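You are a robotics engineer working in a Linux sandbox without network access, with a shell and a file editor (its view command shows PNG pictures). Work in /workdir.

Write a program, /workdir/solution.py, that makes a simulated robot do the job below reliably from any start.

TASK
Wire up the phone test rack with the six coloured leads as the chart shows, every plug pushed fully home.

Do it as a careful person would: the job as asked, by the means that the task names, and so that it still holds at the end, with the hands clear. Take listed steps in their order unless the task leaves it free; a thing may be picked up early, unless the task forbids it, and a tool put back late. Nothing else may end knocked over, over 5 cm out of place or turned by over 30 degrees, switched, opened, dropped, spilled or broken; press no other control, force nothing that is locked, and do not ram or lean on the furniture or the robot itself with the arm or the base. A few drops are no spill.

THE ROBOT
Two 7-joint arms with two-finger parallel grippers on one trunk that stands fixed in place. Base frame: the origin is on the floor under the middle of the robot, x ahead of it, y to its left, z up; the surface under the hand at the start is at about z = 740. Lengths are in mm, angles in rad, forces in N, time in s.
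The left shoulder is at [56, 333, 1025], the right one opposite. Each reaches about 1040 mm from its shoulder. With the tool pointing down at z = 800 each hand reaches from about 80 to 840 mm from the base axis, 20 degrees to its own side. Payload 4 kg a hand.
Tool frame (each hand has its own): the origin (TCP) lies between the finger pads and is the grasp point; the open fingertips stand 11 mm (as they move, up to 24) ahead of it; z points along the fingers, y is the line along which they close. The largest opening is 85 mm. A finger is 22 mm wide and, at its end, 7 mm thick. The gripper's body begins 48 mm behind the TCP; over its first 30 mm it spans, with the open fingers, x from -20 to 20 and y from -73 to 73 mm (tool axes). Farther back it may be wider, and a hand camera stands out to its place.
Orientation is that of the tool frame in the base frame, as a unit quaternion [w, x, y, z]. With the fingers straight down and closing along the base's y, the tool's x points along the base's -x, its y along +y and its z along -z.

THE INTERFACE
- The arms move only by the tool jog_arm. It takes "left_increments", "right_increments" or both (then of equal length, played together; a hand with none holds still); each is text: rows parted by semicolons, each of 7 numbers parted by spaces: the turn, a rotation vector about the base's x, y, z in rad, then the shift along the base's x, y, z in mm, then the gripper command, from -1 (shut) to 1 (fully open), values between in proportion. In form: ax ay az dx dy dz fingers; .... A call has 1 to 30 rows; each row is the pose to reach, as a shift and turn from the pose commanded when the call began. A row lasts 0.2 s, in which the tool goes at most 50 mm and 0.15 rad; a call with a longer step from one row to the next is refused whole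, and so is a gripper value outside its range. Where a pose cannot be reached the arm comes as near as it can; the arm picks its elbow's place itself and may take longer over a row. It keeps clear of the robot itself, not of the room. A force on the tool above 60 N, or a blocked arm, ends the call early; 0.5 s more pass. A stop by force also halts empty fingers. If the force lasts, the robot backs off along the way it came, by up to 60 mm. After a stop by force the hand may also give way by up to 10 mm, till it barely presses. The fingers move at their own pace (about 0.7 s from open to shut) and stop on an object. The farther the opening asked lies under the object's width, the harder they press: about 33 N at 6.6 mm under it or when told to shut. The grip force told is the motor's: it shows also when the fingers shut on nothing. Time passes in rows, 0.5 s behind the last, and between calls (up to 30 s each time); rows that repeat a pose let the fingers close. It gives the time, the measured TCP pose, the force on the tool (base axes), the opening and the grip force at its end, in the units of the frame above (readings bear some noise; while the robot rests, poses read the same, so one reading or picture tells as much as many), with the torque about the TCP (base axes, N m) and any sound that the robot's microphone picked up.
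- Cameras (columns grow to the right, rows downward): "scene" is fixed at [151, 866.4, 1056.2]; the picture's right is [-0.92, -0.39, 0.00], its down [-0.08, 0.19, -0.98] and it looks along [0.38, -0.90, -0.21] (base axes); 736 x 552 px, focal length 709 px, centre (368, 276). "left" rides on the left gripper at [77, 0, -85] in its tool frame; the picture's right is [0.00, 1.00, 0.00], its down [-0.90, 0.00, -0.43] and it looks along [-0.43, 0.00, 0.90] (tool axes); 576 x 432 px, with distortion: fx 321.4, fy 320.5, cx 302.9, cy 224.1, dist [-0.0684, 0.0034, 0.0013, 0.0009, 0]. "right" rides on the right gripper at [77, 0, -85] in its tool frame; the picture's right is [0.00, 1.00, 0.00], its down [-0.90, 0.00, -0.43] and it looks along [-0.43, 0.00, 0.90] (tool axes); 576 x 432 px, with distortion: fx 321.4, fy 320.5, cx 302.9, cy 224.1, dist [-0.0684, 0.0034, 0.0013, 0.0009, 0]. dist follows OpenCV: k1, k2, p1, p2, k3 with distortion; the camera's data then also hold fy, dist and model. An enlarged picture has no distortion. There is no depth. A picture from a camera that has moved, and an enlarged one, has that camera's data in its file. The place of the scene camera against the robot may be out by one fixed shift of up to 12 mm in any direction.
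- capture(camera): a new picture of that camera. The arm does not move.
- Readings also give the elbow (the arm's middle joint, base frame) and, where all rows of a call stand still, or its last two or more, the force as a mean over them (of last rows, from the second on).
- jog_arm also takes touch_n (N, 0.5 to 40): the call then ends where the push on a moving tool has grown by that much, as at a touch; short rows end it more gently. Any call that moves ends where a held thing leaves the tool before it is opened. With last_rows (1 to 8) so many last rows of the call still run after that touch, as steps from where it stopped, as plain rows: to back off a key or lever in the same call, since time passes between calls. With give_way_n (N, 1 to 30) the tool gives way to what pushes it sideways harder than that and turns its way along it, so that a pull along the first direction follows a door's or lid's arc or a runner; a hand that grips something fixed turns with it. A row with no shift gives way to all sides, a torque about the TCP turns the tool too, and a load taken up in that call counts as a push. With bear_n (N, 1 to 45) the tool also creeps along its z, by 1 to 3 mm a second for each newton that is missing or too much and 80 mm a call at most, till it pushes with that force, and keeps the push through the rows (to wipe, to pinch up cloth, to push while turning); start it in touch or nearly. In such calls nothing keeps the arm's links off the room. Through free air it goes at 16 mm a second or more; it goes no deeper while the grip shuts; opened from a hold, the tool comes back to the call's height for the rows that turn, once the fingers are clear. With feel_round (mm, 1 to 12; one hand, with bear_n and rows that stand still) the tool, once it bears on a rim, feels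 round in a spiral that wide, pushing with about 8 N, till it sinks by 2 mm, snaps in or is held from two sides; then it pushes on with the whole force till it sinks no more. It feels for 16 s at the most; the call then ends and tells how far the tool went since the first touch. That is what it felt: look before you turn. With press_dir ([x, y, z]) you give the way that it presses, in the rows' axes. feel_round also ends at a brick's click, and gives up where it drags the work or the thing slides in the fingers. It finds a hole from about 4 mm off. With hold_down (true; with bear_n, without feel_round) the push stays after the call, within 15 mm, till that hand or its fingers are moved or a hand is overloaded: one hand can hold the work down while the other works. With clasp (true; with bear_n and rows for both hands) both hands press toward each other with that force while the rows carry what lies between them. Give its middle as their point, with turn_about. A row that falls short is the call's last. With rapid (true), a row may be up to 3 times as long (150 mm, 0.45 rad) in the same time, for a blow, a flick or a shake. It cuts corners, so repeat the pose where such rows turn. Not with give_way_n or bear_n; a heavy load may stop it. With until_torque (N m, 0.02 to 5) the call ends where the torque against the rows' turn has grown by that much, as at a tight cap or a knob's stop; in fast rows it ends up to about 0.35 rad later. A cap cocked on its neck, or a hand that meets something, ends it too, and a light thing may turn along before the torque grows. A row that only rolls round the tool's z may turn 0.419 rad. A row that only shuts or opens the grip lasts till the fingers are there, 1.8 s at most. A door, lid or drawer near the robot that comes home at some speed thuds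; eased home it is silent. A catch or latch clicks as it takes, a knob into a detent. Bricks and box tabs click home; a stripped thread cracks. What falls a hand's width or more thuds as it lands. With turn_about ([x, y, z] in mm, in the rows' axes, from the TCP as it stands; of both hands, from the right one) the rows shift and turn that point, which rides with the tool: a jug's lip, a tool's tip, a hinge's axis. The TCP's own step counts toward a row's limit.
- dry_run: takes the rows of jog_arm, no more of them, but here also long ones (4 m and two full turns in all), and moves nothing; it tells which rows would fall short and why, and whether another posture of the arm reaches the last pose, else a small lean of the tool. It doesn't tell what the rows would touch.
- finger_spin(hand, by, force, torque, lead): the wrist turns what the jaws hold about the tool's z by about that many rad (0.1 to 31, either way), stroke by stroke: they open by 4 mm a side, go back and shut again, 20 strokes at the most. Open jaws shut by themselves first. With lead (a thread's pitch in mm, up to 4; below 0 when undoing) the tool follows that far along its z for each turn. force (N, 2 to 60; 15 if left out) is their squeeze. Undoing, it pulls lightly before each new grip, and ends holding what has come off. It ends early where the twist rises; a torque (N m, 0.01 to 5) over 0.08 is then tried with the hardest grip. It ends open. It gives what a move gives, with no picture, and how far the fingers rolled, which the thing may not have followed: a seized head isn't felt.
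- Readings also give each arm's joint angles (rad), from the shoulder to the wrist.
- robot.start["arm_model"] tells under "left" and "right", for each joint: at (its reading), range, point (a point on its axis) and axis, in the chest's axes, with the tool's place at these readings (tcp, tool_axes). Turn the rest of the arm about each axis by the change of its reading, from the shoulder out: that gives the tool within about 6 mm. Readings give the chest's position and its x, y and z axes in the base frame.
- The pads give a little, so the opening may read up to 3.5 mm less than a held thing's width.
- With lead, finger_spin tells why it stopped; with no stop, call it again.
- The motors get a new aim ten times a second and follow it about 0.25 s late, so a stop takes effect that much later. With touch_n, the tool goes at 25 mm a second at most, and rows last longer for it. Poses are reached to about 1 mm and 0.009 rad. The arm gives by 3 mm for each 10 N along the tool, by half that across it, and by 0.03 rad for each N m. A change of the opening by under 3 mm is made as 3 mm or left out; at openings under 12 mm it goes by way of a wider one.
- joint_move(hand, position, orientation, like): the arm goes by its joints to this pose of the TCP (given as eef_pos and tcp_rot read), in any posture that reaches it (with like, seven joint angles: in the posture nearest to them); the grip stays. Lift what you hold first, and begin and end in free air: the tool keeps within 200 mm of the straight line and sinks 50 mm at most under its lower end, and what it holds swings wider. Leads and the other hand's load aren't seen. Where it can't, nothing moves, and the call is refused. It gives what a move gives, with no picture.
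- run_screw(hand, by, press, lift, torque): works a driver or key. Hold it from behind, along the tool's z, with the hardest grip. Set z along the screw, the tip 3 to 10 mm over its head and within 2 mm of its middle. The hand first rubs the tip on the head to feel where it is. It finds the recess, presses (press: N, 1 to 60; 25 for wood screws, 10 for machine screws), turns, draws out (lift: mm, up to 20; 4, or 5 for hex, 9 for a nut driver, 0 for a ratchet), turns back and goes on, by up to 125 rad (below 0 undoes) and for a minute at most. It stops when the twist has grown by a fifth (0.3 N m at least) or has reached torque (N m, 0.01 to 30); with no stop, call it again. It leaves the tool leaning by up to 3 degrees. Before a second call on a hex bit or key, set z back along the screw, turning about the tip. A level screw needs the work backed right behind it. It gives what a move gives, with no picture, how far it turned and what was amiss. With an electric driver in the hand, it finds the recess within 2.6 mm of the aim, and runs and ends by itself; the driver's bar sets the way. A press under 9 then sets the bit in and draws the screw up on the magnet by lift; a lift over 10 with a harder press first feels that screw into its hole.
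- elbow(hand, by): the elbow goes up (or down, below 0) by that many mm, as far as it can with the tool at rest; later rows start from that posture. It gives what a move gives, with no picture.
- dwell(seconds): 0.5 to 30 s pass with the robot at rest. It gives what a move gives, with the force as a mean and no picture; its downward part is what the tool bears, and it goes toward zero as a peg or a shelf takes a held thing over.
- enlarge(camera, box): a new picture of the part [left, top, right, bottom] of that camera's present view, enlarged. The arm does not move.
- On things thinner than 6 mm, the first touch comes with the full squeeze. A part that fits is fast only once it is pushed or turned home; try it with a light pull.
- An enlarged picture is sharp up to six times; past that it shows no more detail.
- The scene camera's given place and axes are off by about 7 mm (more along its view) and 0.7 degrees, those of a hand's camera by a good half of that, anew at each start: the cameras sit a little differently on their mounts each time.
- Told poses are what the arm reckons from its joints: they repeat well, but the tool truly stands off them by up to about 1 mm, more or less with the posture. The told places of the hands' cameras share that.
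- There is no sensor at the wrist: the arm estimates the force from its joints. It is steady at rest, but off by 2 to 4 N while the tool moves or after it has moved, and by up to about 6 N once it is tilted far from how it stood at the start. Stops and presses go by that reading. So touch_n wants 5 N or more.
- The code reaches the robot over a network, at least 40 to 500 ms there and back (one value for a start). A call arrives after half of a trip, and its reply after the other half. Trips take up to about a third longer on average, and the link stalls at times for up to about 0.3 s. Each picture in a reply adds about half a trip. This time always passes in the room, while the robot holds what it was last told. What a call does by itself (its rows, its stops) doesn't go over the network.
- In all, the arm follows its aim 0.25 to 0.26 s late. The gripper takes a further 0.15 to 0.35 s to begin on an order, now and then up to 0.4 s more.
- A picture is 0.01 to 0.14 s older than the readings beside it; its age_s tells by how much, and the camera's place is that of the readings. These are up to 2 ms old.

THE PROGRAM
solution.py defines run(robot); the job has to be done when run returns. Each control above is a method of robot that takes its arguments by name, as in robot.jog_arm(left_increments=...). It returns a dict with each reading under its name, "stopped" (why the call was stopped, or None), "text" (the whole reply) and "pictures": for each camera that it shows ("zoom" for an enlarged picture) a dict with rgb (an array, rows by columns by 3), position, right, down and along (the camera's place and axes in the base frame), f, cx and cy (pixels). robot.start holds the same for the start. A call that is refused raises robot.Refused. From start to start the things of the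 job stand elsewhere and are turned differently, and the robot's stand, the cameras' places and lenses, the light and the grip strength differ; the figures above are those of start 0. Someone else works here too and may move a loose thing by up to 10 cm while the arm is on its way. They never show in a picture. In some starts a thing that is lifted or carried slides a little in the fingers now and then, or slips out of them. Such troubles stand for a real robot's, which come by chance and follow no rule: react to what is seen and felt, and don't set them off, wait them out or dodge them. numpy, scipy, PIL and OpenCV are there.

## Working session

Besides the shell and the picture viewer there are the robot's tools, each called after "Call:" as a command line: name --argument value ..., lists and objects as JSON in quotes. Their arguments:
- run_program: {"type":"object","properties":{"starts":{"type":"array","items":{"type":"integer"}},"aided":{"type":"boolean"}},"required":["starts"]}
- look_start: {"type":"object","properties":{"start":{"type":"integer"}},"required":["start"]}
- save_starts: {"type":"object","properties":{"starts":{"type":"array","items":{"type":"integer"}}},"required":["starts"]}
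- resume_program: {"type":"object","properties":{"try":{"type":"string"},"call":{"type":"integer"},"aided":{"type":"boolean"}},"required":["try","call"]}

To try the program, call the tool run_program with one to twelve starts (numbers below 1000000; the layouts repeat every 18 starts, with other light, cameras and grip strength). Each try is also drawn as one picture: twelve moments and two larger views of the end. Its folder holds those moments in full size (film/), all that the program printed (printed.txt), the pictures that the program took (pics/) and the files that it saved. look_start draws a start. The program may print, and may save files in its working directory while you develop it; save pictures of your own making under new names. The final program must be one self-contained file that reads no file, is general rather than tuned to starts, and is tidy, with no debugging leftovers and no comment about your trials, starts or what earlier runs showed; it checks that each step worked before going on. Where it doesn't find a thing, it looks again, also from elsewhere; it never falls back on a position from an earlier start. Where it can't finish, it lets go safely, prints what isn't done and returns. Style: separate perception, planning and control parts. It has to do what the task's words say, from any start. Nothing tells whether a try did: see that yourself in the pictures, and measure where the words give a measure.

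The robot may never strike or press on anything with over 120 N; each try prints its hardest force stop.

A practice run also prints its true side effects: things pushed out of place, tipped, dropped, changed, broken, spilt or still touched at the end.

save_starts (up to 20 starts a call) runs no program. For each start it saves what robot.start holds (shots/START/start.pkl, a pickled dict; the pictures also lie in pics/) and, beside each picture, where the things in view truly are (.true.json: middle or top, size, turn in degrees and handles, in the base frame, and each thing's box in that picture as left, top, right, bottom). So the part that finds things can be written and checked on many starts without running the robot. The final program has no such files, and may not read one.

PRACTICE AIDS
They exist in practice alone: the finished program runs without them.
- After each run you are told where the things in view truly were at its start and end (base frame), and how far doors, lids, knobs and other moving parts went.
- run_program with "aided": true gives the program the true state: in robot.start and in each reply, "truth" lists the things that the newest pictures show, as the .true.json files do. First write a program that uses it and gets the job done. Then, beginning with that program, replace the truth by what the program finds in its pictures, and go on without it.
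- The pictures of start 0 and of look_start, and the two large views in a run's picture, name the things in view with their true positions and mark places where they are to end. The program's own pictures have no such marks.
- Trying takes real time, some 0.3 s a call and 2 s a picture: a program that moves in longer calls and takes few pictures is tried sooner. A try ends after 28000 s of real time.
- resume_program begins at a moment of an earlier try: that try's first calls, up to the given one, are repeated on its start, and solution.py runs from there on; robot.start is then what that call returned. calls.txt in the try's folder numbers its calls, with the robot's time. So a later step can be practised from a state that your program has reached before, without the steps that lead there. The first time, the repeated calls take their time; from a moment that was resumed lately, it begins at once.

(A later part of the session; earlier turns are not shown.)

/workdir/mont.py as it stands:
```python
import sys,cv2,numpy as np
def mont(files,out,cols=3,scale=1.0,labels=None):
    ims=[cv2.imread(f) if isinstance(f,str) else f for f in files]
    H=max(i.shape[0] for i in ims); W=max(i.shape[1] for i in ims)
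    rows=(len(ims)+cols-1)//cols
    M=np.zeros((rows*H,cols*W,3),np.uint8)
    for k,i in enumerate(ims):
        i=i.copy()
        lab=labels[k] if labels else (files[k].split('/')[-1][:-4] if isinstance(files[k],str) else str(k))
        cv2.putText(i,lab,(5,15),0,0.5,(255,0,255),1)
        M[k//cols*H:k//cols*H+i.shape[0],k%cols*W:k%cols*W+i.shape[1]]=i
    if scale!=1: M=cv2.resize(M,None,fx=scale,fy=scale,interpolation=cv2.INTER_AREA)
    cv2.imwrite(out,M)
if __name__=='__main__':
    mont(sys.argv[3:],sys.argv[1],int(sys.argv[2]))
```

View /workdir/v/a.png

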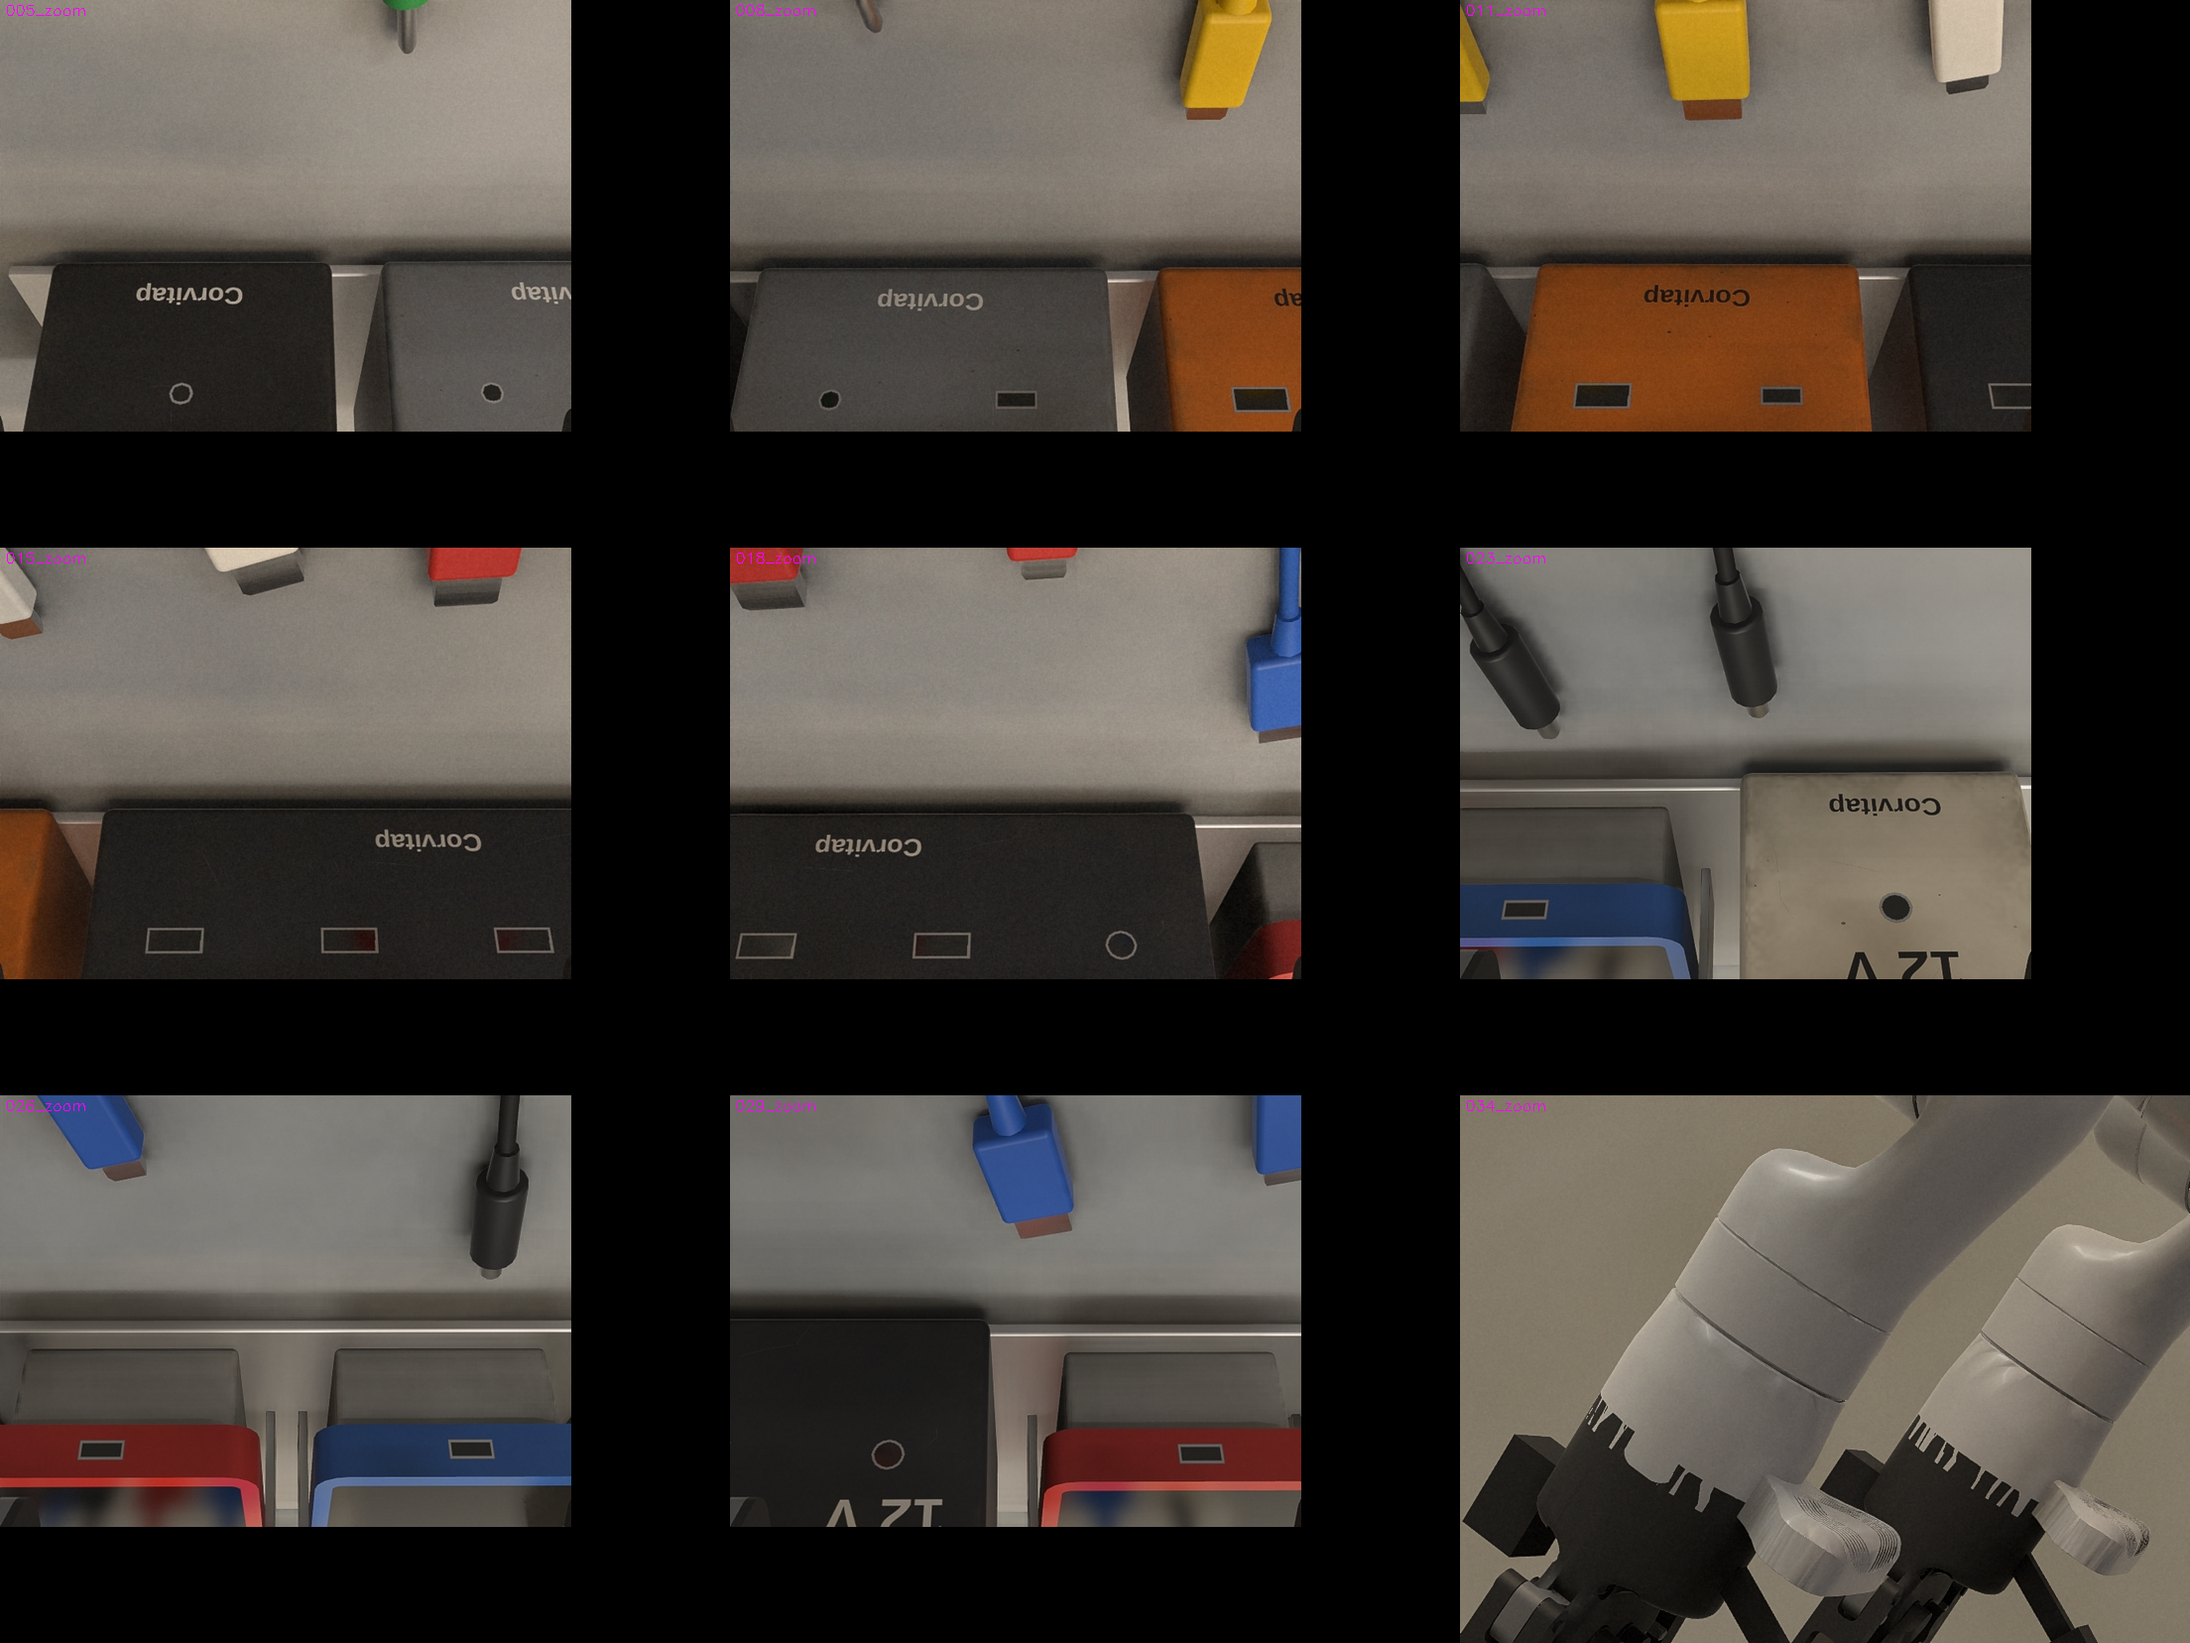

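View /workdir/runs/003_start0/film.png

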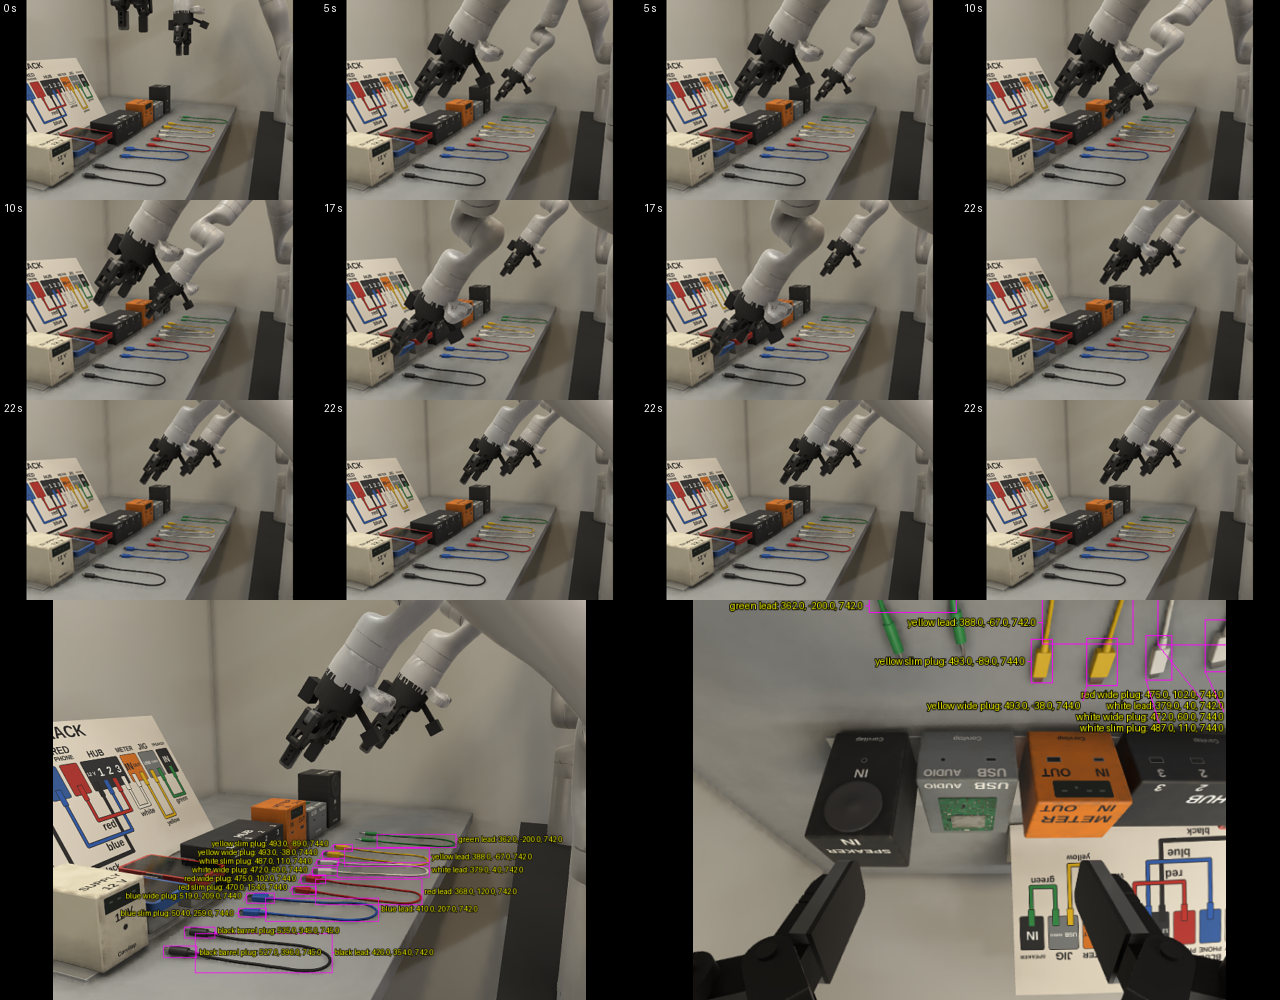

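```bash
cd /workdir; cat > base0.py <<'EOF'
import numpy as np, pickle
from scipy.spatial.transform import Rotation as Rot
def q2R(q): return Rot.from_quat([q[1],q[2],q[3],q[0]]).as_matrix()
def tool_R(yaw,tilt):
    R0=np.diag([-1.,1,-1])
    return Rot.from_euler('z',yaw).as_matrix()@Rot.from_euler('y',-tilt).as_matrix()@R0
CAM=np.array([77,0,-85.])
class B:
    def __init__(s,robot):
        s.r=robot; s.last=robot.start; s.g={'left':1,'right':1}; s.log=[]
    def pose(s,h): return np.array(s.last[h+'_eef_pos']),q2R(s.last[h+'_tcp_rot'])
    def show(s,h,tag=''):
        l=s.last
        print(tag,h,l['time_s'],l[h+'_eef_pos'],l[h+'_tcp_rot'],'F',l[h+'_ft_force'],'M',l[h+'_moment'],'w',l[h+'_grip_width'],l[h+'_finger_force'],l['stopped'],[k for k in l if ' ' in k and not k.startswith(('left','right','chest'))],l.get('sound',''))
    def move(s,h,p,R,g=None,step=30,hold=0,**kw):
        if g is not None: s.g[h]=g
        p0,R0=s.pose(h); d=np.array(p)-p0; w=Rot.from_matrix(R@R0.T).as_rotvec()
        n=int(max(1,np.ceil(np.linalg.norm(d)/step),np.ceil(np.linalg.norm(w)/0.1)))
        ks=list(range(1,n+1))+[n]*hold
        rows=';'.join(' '.join('%.4f'%v for v in [*(w*k/n),*(d*k/n),s.g[h]]) for k in ks)
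        s.last=s.r.jog_arm(**{h+'_increments':rows},**kw)
        s.show(h,str(np.round(p,1)))
        return s.last
    def grip(s,h,w):
        s.g[h]=w/42.5-1
        s.last=s.r.jog_arm(**{h+'_increments':';'.join(['0 0 0 0 0 0 %.4f'%s.g[h]]*3)})
        s.show(h,'grip')
    def cap(s,h,box=None):
        r=s.r.capture(camera=h) if box is None else s.r.enlarge(camera=h,box=[int(v) for v in box])
        s.log.append((h,box,dict(s.last),r))
        return r
    def camto(s,h,target,dist,yaw,tilt):
        R=tool_R(yaw,tilt); al=R@np.array([-0.431,0,0.902])
        s.move(h,np.array(target)-al*dist-R@CAM,R,hold=2)
    def save(s): pickle.dump(s.log,open('log.pkl','wb'))
EOF
cat base0.py > solution.py; cat >> solution.py <<'EOF'
def run(robot):
    b=B(robot)
    h='right'
    b.move('left',[450,450,1050],tool_R(0,0))
    Z=[303-48,224-36,303+48,224+36]
    for t in [(493,-38,744),(493,-89,744),(468,-211,744)]:
        b.camto(h,t,180,0,-0.446); b.cap(h,[303-64,224-48,303+64,224+48])
    b.move(h,[450,-200,950],tool_R(0,0))
    b.move(h,[450,-200,900],tool_R(1.0,0.6))
    b.camto(h,(468,-211,744),200,1.3,0.8); b.cap(h,[303-64,224-48,303+64,224+48])
    b.move(h,[450,-200,900],tool_R(0.3,0.6))
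    b.camto(h,(575,-70,775),170,0,0.7); b.cap(h); b.cap(h,Z)
    b.camto(h,(575,-170,775),170,0,0.7); b.cap(h); b.cap(h,Z)
    b.camto(h,(575,40,775),170,0,0.7); b.cap(h); b.cap(h,Z)
    b.move(h,[450,-200,950],tool_R(0,0))
    b.grip(h,12); b.cap(h); b.cap(h,[223,210,383,330])
    h='left'
    b.camto(h,(527,396,745),190,0,-0.446); b.cap(h,[303-64,224-48,303+64,224+48])
    b.move(h,[450,400,950],tool_R(0,0))
    b.cap('scene',[140,440,263,532]); b.cap('scene',[225,380,348,472])
    b.cap('scene',[390,280,513,372])
    b.save()
EOF
```

```text
(no output)
```

Call:
run_program --starts '[0]'

```text
start 0: the program ran to its end; ended at 35 s after 31 calls; force stops 0; side effects: none; picture: runs/004_start0/film.png
truly, at the start (base frame, mm): black lead middle [426.0, 354.0, 742.0]; black barrel plug middle [527.0, 396.0, 745.0], turned -81.0 degrees; black barrel plug middle [535.0, 345.0, 745.0], turned -81.0 degrees; blue lead middle [410.0, 207.0, 742.0]; blue slim plug middle [504.0, 259.0, 744.0], turned -75.0 degrees; blue wide plug middle [519.0, 209.0, 744.0], turned -75.0 degrees; red lead middle [368.0, 120.0, 742.0]; red slim plug middle [470.0, 154.0, 744.0], turned -86.0 degrees; red wide plug middle [475.0, 102.0, 744.0], turned -86.0 degrees; white lead middle [379.0, 4.0, 742.0]; white wide plug middle [472.0, 60.0, 744.0], turned -71.0 degrees; white slim plug middle [487.0, 11.0, 744.0], turned -75.0 degrees; yellow lead middle [388.0, -67.0, 742.0]; yellow wide plug middle [493.0, -38.0, 744.0], turned -87.0 degrees; yellow slim plug middle [493.0, -89.0, 744.0], turned -89.0 degrees; green lead middle [362.0, -200.0, 742.0]
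truly, at the end (base frame, mm): black lead middle [426.0, 354.0, 742.0]; black barrel plug middle [527.0, 396.0, 745.0], turned -81.0 degrees; black barrel plug middle [535.0, 345.0, 745.0], turned -81.0 degrees; blue lead middle [410.0, 207.0, 742.0]; blue slim plug middle [504.0, 259.0, 744.0], turned -75.0 degrees; blue wide plug middle [519.0, 209.0, 744.0], turned -75.0 degrees; red lead middle [368.0, 120.0, 742.0]; red slim plug middle [470.0, 154.0, 744.0], turned -86.0 degrees; red wide plug middle [475.0, 102.0, 744.0], turned -86.0 degrees; white lead middle [379.0, 4.0, 742.0]; white wide plug middle [472.0, 60.0, 744.0], turned -71.0 degrees; white slim plug middle [487.0, 11.0, 744.0], turned -75.0 degrees; yellow lead middle [388.0, -67.0, 742.0]; yellow wide plug middle [493.0, -38.0, 744.0], turned -87.0 degrees; yellow slim plug middle [493.0, -89.0, 744.0], turned -89.0 degrees; green lead middle [362.0, -200.0, 742.0]
7 [449.7, -205.8, 950.6] [0.005, 0.011, 1.0, 0.013] F [0.2, -1.3, -2.1] M [0.25, 0.14, -0.08] w 85.1 0.0 None [] 
[ 450 -200  900] right 13.1 [449.4, -189.2, 913.9] [0.197, -0.344, 0.912, 0.104] F [0.8, -0.3, -1.8] M [0.11, -0.13, 0.03] w 85.1 0.1 stopped in row 11 (right hand): the arm was blocked (upper arm on something outside); the commanded pose is now the measured one ['the right upper arm leant on something, up to 24 N', 'stops so far', 'stopped in row 11 (right hand)'] 
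[ 448.  -283.1  803.9] right 14.8 [447.4, -181.5, 908.0] [0.204, -0.364, 0.902, 0.108] F [1.4, -0.9, -0.6] M [0.07, 0.05, 0.17] w 85.1 0.1 stopped in row 2 (right hand): the arm was blocked (upper arm on something outside); the commanded pose is now the measured one ['the right upper arm leant on something, up to 37 N', 'hardest press of base, trunk or arm so far', 'stops so far', 'stopped in row 2 (right hand)'] 
[ 450 -200  900] right 17.4 [449.6, -199.9, 900.1] [0.291, -0.142, 0.945, 0.046] F [0.0, -0.3, -1.8] M [0.05, -0.01, 0.16] w 85.1 0.2 None ['hardest press of base, trunk or arm so far', 'stops so far'] 
[533.8 -70.  829.7] right 19.6 [534.2, -69.3, 830.1] [0.344, 0.0, 0.939, -0.001] F [0.4, -3.2, -1.4] M [0.3, 0.04, 0.33] w 85.1 0.0 None ['hardest press of base, trunk or arm so far', 'stops so far'] 
[ 533.8 -170.   829.7] right 21.7 [533.8, -170.6, 829.0] [0.344, 0.0, 0.939, -0.001] F [-0.5, -2.0, -0.6] M [0.25, -0.01, 0.31] w 85.1 0.0 None ['hardest press of base, trunk or arm so far', 'stops so far'] 
[533.8  40.  829.7] right 24.5 [533.6, 39.9, 830.1] [0.344, 0.0, 0.939, -0.001] F [1.0, -1.9, 0.7] M [0.27, 0.32, 0.13] w 85.1 0.0 None ['hardest press of base, trunk or arm so far', 'stops so far'] 
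[ 450 -200  950] right 27.5 [450.0, -200.9, 950.1] [-0.003, 0.0, 1.0, 0.001] F [0.7, -0.5, -1.9] M [0.18, 0.3, -0.06] w 85.1 0.0 None ['hardest press of base, trunk or arm so far', 'stops so far'] 
grip right 29.7 [450.5, -200.5, 950.0] [-0.003, -0.001, 1.0, 0.001] F [0.9, -0.1, -2.0] M [0.17, 0.29, -0.17] w 11.9 0.0 None ['hardest press of base, trunk or arm so far', 'stops so far'] 
[559.8 396.  825. ] left 32.8 [558.2, 397.7, 827.4] [-0.221, -0.007, 0.975, 0.006] F [-7.4, 1.6, 7.6] M [0.24, -0.31, 0.26] w 85.5 0.3 None ['hardest press of base, trunk or arm so far', 'stops so far'] 
[450 400 950] left 34.7 [451.4, 399.3, 947.7] [0.003, 0.009, 1.0, -0.003] F [0.5, 0.0, -0.3] M [0.04, 0.07, -0.09] w 85.1 0.1 None ['hardest press of base, trunk or arm so far', 'stops so far']
```

```bash
cd /workdir; head -8 runs/004_start0/printed.txt | cut -c1-250; python3 -c "
import pickle
for h,box,l,r in pickle.load(open('runs/004_start0/log.pkl','rb')):
    print(h,box,l['right_elbow'],l['right_joint angles'])
"; python3 mont.py v/a.png 4 $(ls runs/004_start0/pics/*.png | grep -v 000_ | head -13)
```

```text
[ 450  450 1050] left 1.6 [450.2, 450.3, 1050.4] [0.0, -0.001, 1.0, -0.002] F [-1.1, -0.2, -0.6] M [0.03, -0.31, 0.08] w 85.1 0.1 None [] 
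[525.8 -38.  814. ] right 4.2 [525.5, -38.6, 813.5] [-0.221, -0.001, 0.975, -0.002] F [0.4, -0.2, -2.1] M [0.3, 0.14, -0.02] w 85.1 0.1 None [] 
[525.8 -89.  814. ] right 5.7 [526.5, -88.6, 814.5] [-0.222, 0.001, 0.975, 0.003] F [0.2, 0.5, -2.7] M [0.03, 0.37, 0.03] w 85.1 0.1 None [] 
[ 500.8 -211.   814. ] right 7.8 [500.7, -205.0, 814.0] [-0.224, -0.014, 0.974, -0.01] F [4.0, 10.6, -4.0] M [-0.4, 0.48, 0.75] w 85.1 0.1 None [] 
[ 450 -200  950] right 9.7 [449.7, -205.8, 950.6] [0.005, 0.011, 1.0, 0.013] F [0.2, -1.3, -2.1] M [0.25, 0.14, -0.08] w 85.1 0.0 None [] 
[ 450 -200  900] right 13.1 [449.4, -189.2, 913.9] [0.197, -0.344, 0.912, 0.104] F [0.8, -0.3, -1.8] M [0.11, -0.13, 0.03] w 85.1 0.1 stopped in row 11 (right hand): the arm was blocked (upper arm on something outside); the commanded pose is now the 
[ 448.  -283.1  803.9] right 14.8 [447.4, -181.5, 908.0] [0.204, -0.364, 0.902, 0.108] F [1.4, -0.9, -0.6] M [0.07, 0.05, 0.17] w 85.1 0.1 stopped in row 2 (right hand): the arm was blocked (upper arm on something outside); the commanded pose is now 
[ 450 -200  900] right 17.4 [449.6, -199.9, 900.1] [0.291, -0.142, 0.945, 0.046] F [0.0, -0.3, -1.8] M [0.05, -0.01, 0.16] w 85.1 0.2 None ['hardest press of base, trunk or arm so far', 'stops so far'] 
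right [239, 176, 367, 272] [427.9, -223.2, 1198.0] [0.298, 1.152, -0.456, 0.845, 0.178, 1.585, 2.532]
right [239, 176, 367, 272] [428.0, -261.9, 1217.9] [0.199, 1.101, -0.461, 0.97, 0.19, 1.529, 2.587]
right [239, 176, 367, 272] [408.0, -332.2, 1262.1] [0.012, 0.977, -0.433, 1.26, 0.234, 1.407, 2.733]
right [239, 176, 367, 272] [211.0, -475.1, 1390.0] [-0.723, 0.534, -1.173, 2.192, 0.689, 0.38, 3.014]
right None [155.2, -50.0, 1323.9] [1.265, 0.77, 0.735, 2.108, -0.08, -0.112, 2.403]
right [255, 188, 351, 260] [155.2, -50.0, 1323.9] [1.265, 0.77, 0.735, 2.108, -0.08, -0.112, 2.403]
right None [210.1, -104.8, 1347.0] [1.007, 0.689, 0.668, 2.306, 0.106, -0.36, 2.442]
right [255, 188, 351, 260] [210.1, -104.8, 1347.0] [1.007, 0.689, 0.668, 2.306, 0.106, -0.36, 2.442]
right None [113.1, -3.9, 1286.1] [1.431, 0.89, 0.792, 1.829, -0.08, 0.166, 2.225]
right [255, 188, 351, 260] [113.1, -3.9, 1286.1] [1.431, 0.89, 0.792, 1.829, -0.08, 0.166, 2.225]
right None [183.9, -243.9, 1417.9] [0.648, 0.36, 0.449, 1.773, -0.18, 1.054, 3.009]
right [223, 210, 383, 330] [183.9, -243.9, 1417.9] [0.648, 0.36, 0.449, 1.773, -0.18, 1.054, 3.009]
left [239, 176, 367, 272] [183.9, -243.9, 1417.9] [0.646, 0.36, 0.449, 1.773, -0.18, 1.054, 3.009]
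scene [140, 440, 263, 532] [183.9, -243.9, 1417.9] [0.646, 0.361, 0.447, 1.773, -0.18, 1.054, 3.009]
scene [225, 380, 348, 472] [183.9, -243.9, 1417.9] [0.646, 0.361, 0.447, 1.773, -0.18, 1.054, 3.009]
scene [390, 280, 513, 372] [183.9, -243.9, 1417.9] [0.646, 0.361, 0.447, 1.773, -0.18, 1.054, 3.009]
```

View /workdir/v/a.png

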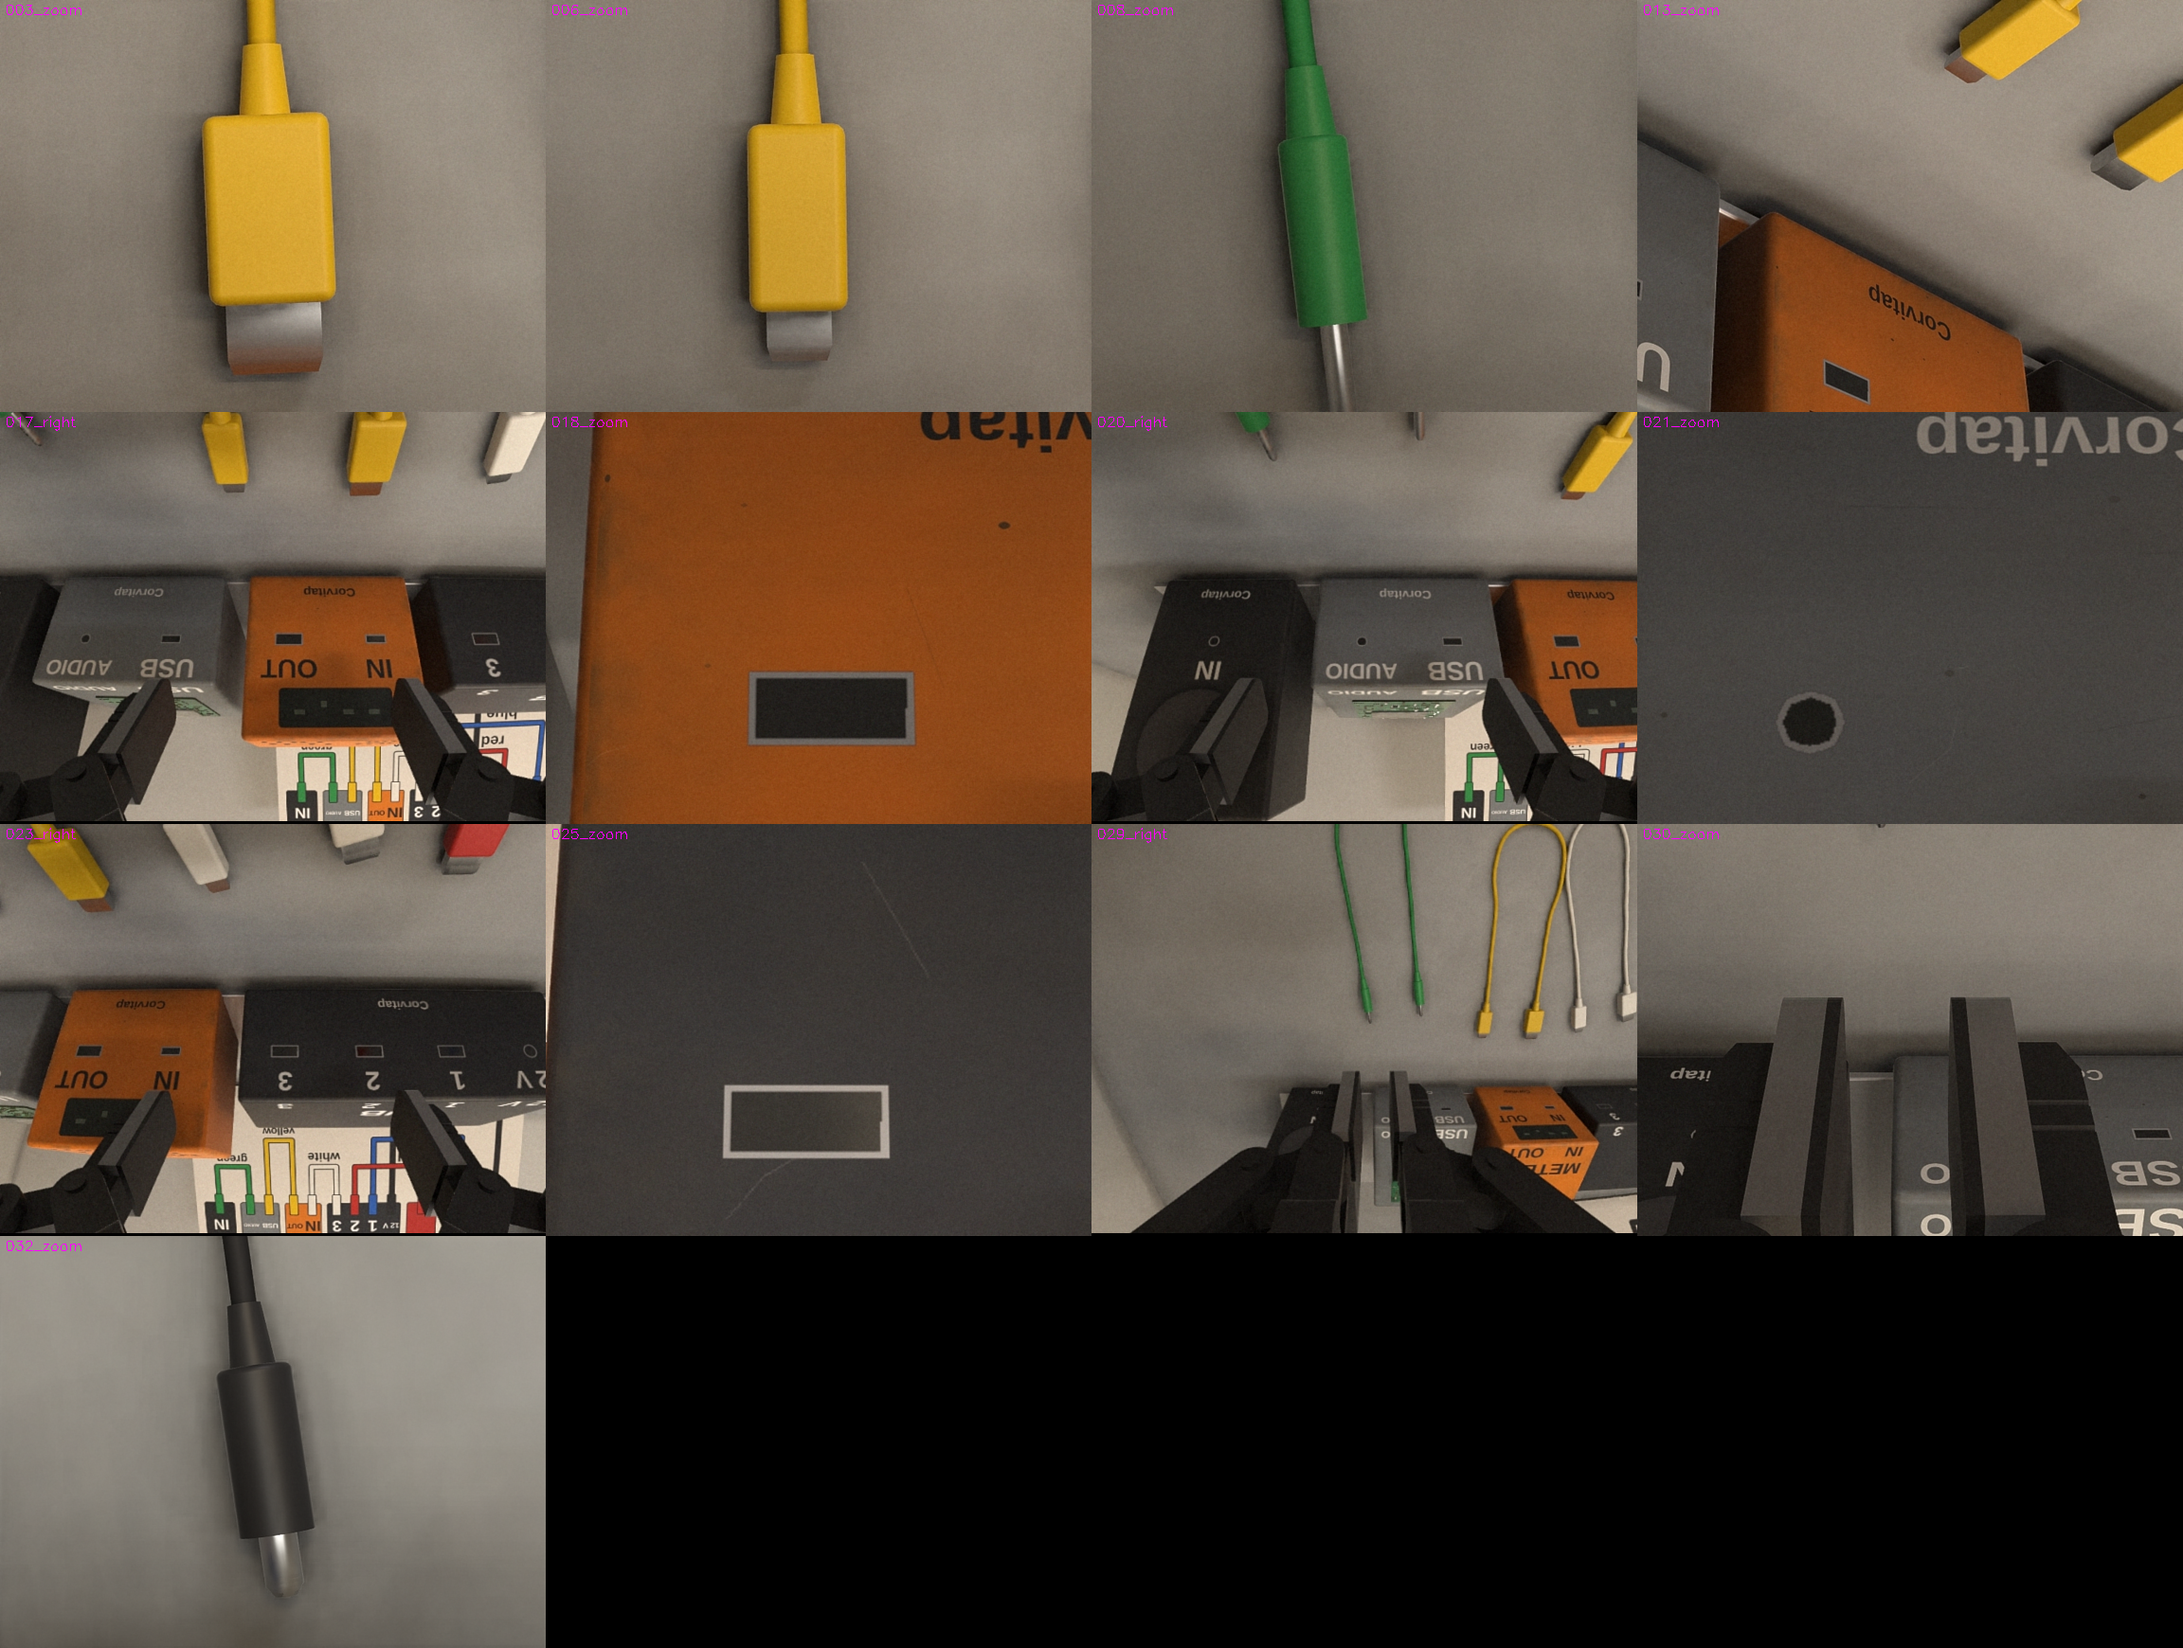

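```bash
cd /workdir; cat > t1.py <<'EOF'
import pickle,numpy as np,cv2
L=pickle.load(open('runs/003_start0/log.pkl','rb'))
P=[ (r['pictures'].get('zoom')) for h,b,l,r in L if b is not None]
def ray(p,u,v):
    d=p['along']+p['right']*(u-p['cx'])/p['f']+p['down']*(v-p['cy'])/p['f']; return p['position'],d/np.linalg.norm(d)
def tri(rs):
    A=np.zeros((3,3));b=np.zeros(3)
    for o,d in rs:
        M=np.eye(3)-np.outer(d,d);A+=M;b+=M@o
    return np.linalg.solve(A,b)
print('jig audio',tri([ray(P[0],496,396),ray(P[1],100.5,403)]))
print('meter out',tri([ray(P[1],535,403),ray(P[2],143.5,399)]))
print('hub1',tri([ray(P[3],528,396),ray(P[4],213.5,401)]))
print('hub2',tri([ray(P[3],352,396),ray(P[4],37,401)]))
print('blue',tri([ray(P[5],66,365),ray(P[6],475,357)]))
print('red',tri([ray(P[6],102,358),ray(P[7],475,361)]))
def onx(p,u,v,x):
    o,d=ray(p,u,v); return o+d*(x-o[0])/d[0]
for n,k,u,v in [('spk',0,182,397),('aud',0,496,396),('aud',1,100.5,403),('usb',1,289,403),('out',1,535,403),('out',2,143.5,399),('in',2,324,399),('h3',3,176,396),('h2',3,352,396),('h1',3,528,396),('h1',4,213.5,401),('12',4,394,401),('12',7,159,362),('red',7,475,361),('red',6,102,358),('blue',6,475,357),('blue',5,66,365),('sup',5,439,363)]:
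    print(n,onx(P[k],u,v,574).round(1))
EOF
python3 t1.py; python3 mont.py v/a.png 3 $(ls runs/004_start0/pics/*.png | tail -3)
```

```text
jig audio [ 570.89466877 -179.25336516  786.11462658]
meter out [570.376576   -68.07598161 786.66586094]
hub1 [569.88208819 128.81199746 786.50506718]
hub2 [570.05468893  83.81005974 786.4750047 ]
blue [576.0064923  343.60080142 782.86979951]
red [575.35219236 253.71000872 783.11130922]
spk [ 574.  -259.9  784.8]
aud [ 574.  -178.3  784.4]
aud [ 574.  -180.1  785.4]
usb [ 574.  -130.9  785.4]
out [574.  -66.9 785.3]
out [574.  -68.8 785.3]
in [574.  -21.9 785.1]
h3 [574.   38.2 785. ]
h2 [574.   84.1 784.9]
h1 [574.  130.2 784.8]
h1 [574.  128.3 785. ]
12 [574.  175.3 785. ]
12 [574.  178.1 783.8]
red [574.  253.4 783.4]
red [574.  254.1 784. ]
blue [574.  343.1 783.6]
blue [574.  344.3 783.9]
sup [574.  433.1 783.6]
```

View /workdir/v/a.png

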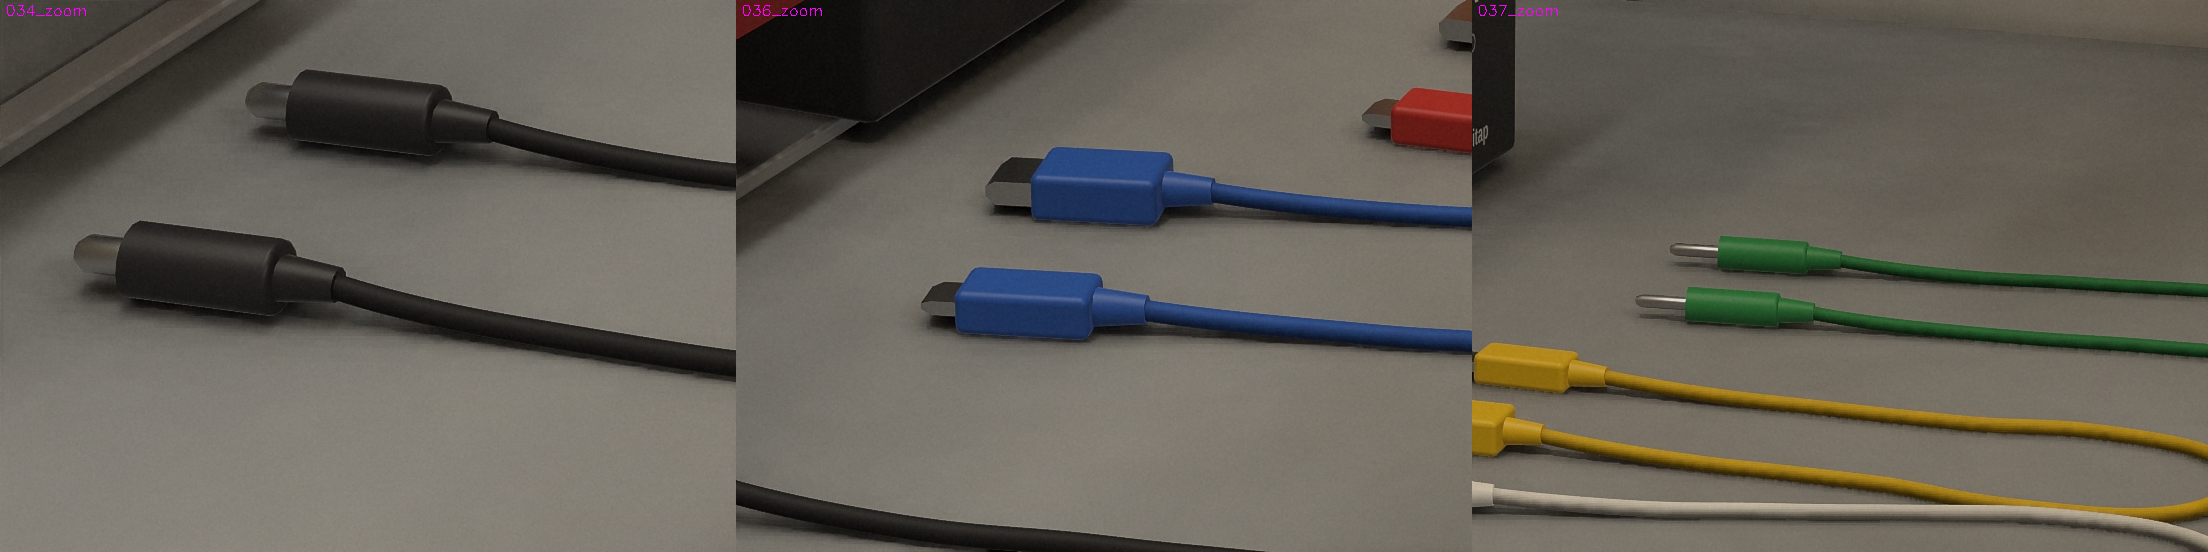

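```bash
cd /workdir; cat base0.py > solution.py; cat >> solution.py <<'EOF'
def run(robot):
    b=B(robot)
    h='right'
    b.move('left',[450,450,1050],tool_R(0,0))
    T=0.26
    for w in (16,30):
        b.move(h,[525,-130,800],tool_R(0,0),g=w/42.5-1,hold=3)
        b.move(h,[525,-130,770],tool_R(0,0),hold=3)
        b.move(h,[525,-130,755],tool_R(0,0),step=1,touch_n=6)
        print(b.last['text'][-300:])
    b.move(h,[500,-60,830],tool_R(0,T))
    yaw=np.radians(3); R=tool_R(yaw,T); ax=np.array([np.cos(yaw),np.sin(yaw),0])
    tip=np.array([493,-38,743.7])-1.5*ax
    p=tip-R[:,2]*23.5
    b.move(h,p+[0,0,30],R,hold=2); b.cap(h)
    b.move(h,p,R,hold=2);b.move(h,p,R,hold=2); b.cap(h,[239,220,367,316])
    b.grip(h,0); b.cap(h,[239,220,367,316])
    b.move(h,p+[0,0,42],R,hold=2); b.cap(h,[239,220,367,316]); b.cap(h)
    R=tool_R(0,T)
    # body front 13.5 ahead of the tip centre, axis 0.8 above it
    def at(gap,dy=0,dz=0): return np.array([570.6-gap-13.5,-68.1+dy,785.6-0.8+dz])-R[:,2]*23.5
    b.move(h,at(14),R,hold=2);b.move(h,at(14),R,hold=2)
    b.cap(h,[239,220,367,316]); b.cap('scene'); b.cap('scene',[300,270,423,362])
    b.move(h,at(-3),R,step=1,touch_n=8)
    b.cap(h,[239,220,367,316]); b.cap('scene',[300,270,423,362])
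    b.last=robot.jog_arm(right_increments=';'.join(['0 0 0 0 0 0 -1']*5),bear_n=30,press_dir=[1,0,0],feel_round=3)
    print(b.last['text'])
    b.cap(h,[239,220,367,316]); b.cap('scene',[300,270,423,362])
    b.last=robot.dwell(seconds=1); b.show(h)
    b.grip(h,28)
    b.move(h,b.pose(h)[0]+[-10,0,50],R,hold=2)
    b.cap(h); b.cap('scene',[300,270,423,362]); b.cap('scene',[280,230,560,440])
    b.save()
EOF
```

```text
(no output)
```

Call:
run_program --starts '[0]' --aided true

```text
start 0: the program ran to its end; ended at 38 s after 35 calls; force stops 0; side effects: none; picture: runs/005_start0/film.png
truly, at the start (base frame, mm): black lead middle [426.0, 354.0, 742.0]; black barrel plug middle [527.0, 396.0, 745.0], turned -81.0 degrees; black barrel plug middle [535.0, 345.0, 745.0], turned -81.0 degrees; blue lead middle [410.0, 207.0, 742.0]; blue slim plug middle [504.0, 259.0, 744.0], turned -75.0 degrees; blue wide plug middle [519.0, 209.0, 744.0], turned -75.0 degrees; red lead middle [368.0, 120.0, 742.0]; red slim plug middle [470.0, 154.0, 744.0], turned -86.0 degrees; red wide plug middle [475.0, 102.0, 744.0], turned -86.0 degrees; white lead middle [379.0, 4.0, 742.0]; white wide plug middle [472.0, 60.0, 744.0], turned -71.0 degrees; white slim plug middle [487.0, 11.0, 744.0], turned -75.0 degrees; yellow lead middle [388.0, -67.0, 742.0]; yellow wide plug middle [493.0, -38.0, 744.0], turned -87.0 degrees; yellow slim plug middle [493.0, -89.0, 744.0], turned -89.0 degrees; green lead middle [362.0, -200.0, 742.0]
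truly, at the end (base frame, mm): black lead middle [426.0, 354.0, 742.0]; black barrel plug middle [527.0, 396.0, 745.0], turned -81.0 degrees; black barrel plug middle [535.0, 345.0, 745.0], turned -81.0 degrees; blue lead middle [410.0, 207.0, 742.0]; blue slim plug middle [504.0, 259.0, 744.0], turned -75.0 degrees; blue wide plug middle [519.0, 209.0, 744.0], turned -75.0 degrees; red lead middle [368.0, 120.0, 742.0]; red slim plug middle [470.0, 154.0, 744.0], turned -86.0 degrees; red wide plug middle [475.0, 102.0, 744.0], turned -86.0 degrees; white lead middle [379.0, 4.0, 742.0]; white wide plug middle [472.0, 60.0, 744.0], turned -71.0 degrees; white slim plug middle [487.0, 11.0, 744.0], turned -75.0 degrees; yellow lead middle [435.0, -48.0, 757.0]; yellow wide plug middle [562.0, -67.0, 786.0], turned -90.0 degrees; yellow slim plug middle [494.0, -90.0, 744.0], turned -86.0 degrees; green lead middle [362.0, -200.0, 742.0]
 [] 
[485.5 -38.4 766.4] right 19.5 [485.5, -38.4, 766.5] [0.129, -0.026, 0.991, 0.004] F [0.8, -1.1, -1.1] M [0.25, 0.15, 0.0] w 30.0 0.0 None [] 
grip right 21.2 [485.5, -38.4, 766.6] [0.129, -0.026, 0.991, 0.004] F [0.9, -1.3, -1.1] M [0.25, 0.16, -0.02] w 15.8 32.7 None [] 
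[485.5 -38.4 808.4] right 22.7 [485.8, -38.6, 808.6] [0.128, -0.026, 0.991, 0.004] F [0.2, -0.4, -2.3] M [0.05, -0.01, -0.01] w 15.8 33.0 None [] 
[537.1 -68.1 807.5] right 24.4 [537.0, -68.3, 807.2] [0.132, 0.001, 0.991, 0.0] F [1.8, -0.4, 0.0] M [0.1, 0.39, 0.03] w 15.8 33.0 None [] 
[537.1 -68.1 807.5] right 25.6 [537.5, -67.2, 807.1] [0.128, 0.001, 0.992, -0.001] F [1.0, -0.5, -0.6] M [0.07, 0.05, -0.03] w 15.8 33.0 None [] 
[554.1 -68.1 807.5] right 29.6 [545.6, -68.2, 806.9] [0.13, 0.001, 0.992, 0.001] F [0.0, 0.1, -2.4] M [-0.02, 0.07, 0.0] w 15.8 33.4 stopped in row 16 (right hand): the force on the tool changed by as much as was asked; the commanded pose now lies on the row's line, as far along as the tool got ['stopped in row 16 (right hand)'] 
time_s: 33.2
left_eef_pos: [450.2, 449.9, 1050.6]
left_tcp_rot: [0.001, -0.001, 1.0, 0.0]
left_ft_force: [-1.2, -0.6, -0.5]
left_mean force: [-1.45, -0.32, -0.48]
left_moment: [0.02, -0.26, 0.1]
left_grip_width: 85.1
left_finger_force: 0.0
left_joint angles: [-1.127, 0.766, -1.637, 1.532, 0.768, 1.644, 2.674]
left_elbow: [172.1, 595.1, 1331.8]
right_eef_pos: [556.1, -66.4, 808.7]
right_tcp_rot: [0.093, 0.001, 0.996, -0.003]
right_ft_force: [-2.8, -1.7, -1.4]
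right_mean force: [-11.55, -0.73, 0.27]
right_moment: [0.17, 0.04, 0.02]
right_grip_width: 15.8
right_finger_force: 32.7
right_joint angles: [0.37, 0.778, -0.286, 1.583, 0.483, 0.702, 2.222]
right_elbow: [335.9, -228.9, 1326.3]
right joints allow a turn about the tool's z of: [6.283, -1.222]
the right tool went since the first touch: [9.4, 1.2, 1.4]
chest position: [0.1, 0.2, 1024.7]
chest axes: [[1.0, 0.0, 0.0001], [0.0, 1.0, 0.0], [-0.0001, 0.0, 1.0]]
heard: snap
stopped in row 5 (right hand): it sank and bears again, or is held from two sides; the commanded pose is now the measured one
 right 35.0 [556.1, -66.4, 808.7] [0.093, 0.001, 0.996, -0.003] F [-2.9, -1.8, -1.1] M [0.19, 0.04, 0.01] w 15.8 32.9 None [] 
grip right 36.6 [556.7, -66.0, 808.0] [0.093, 0.001, 0.996, -0.003] F [0.7, -0.9, -1.1] M [0.08, 0.03, 0.01] w 28.1 0.2 None [] 
[546.7 -66.  858. ] right 38.0 [546.1, -66.0, 858.4] [0.129, 0.001, 0.992, 0.0] F [1.2, -0.4, -1.4] M [0.16, 0.17, 0.01] w 28.1 0.0 None []
```

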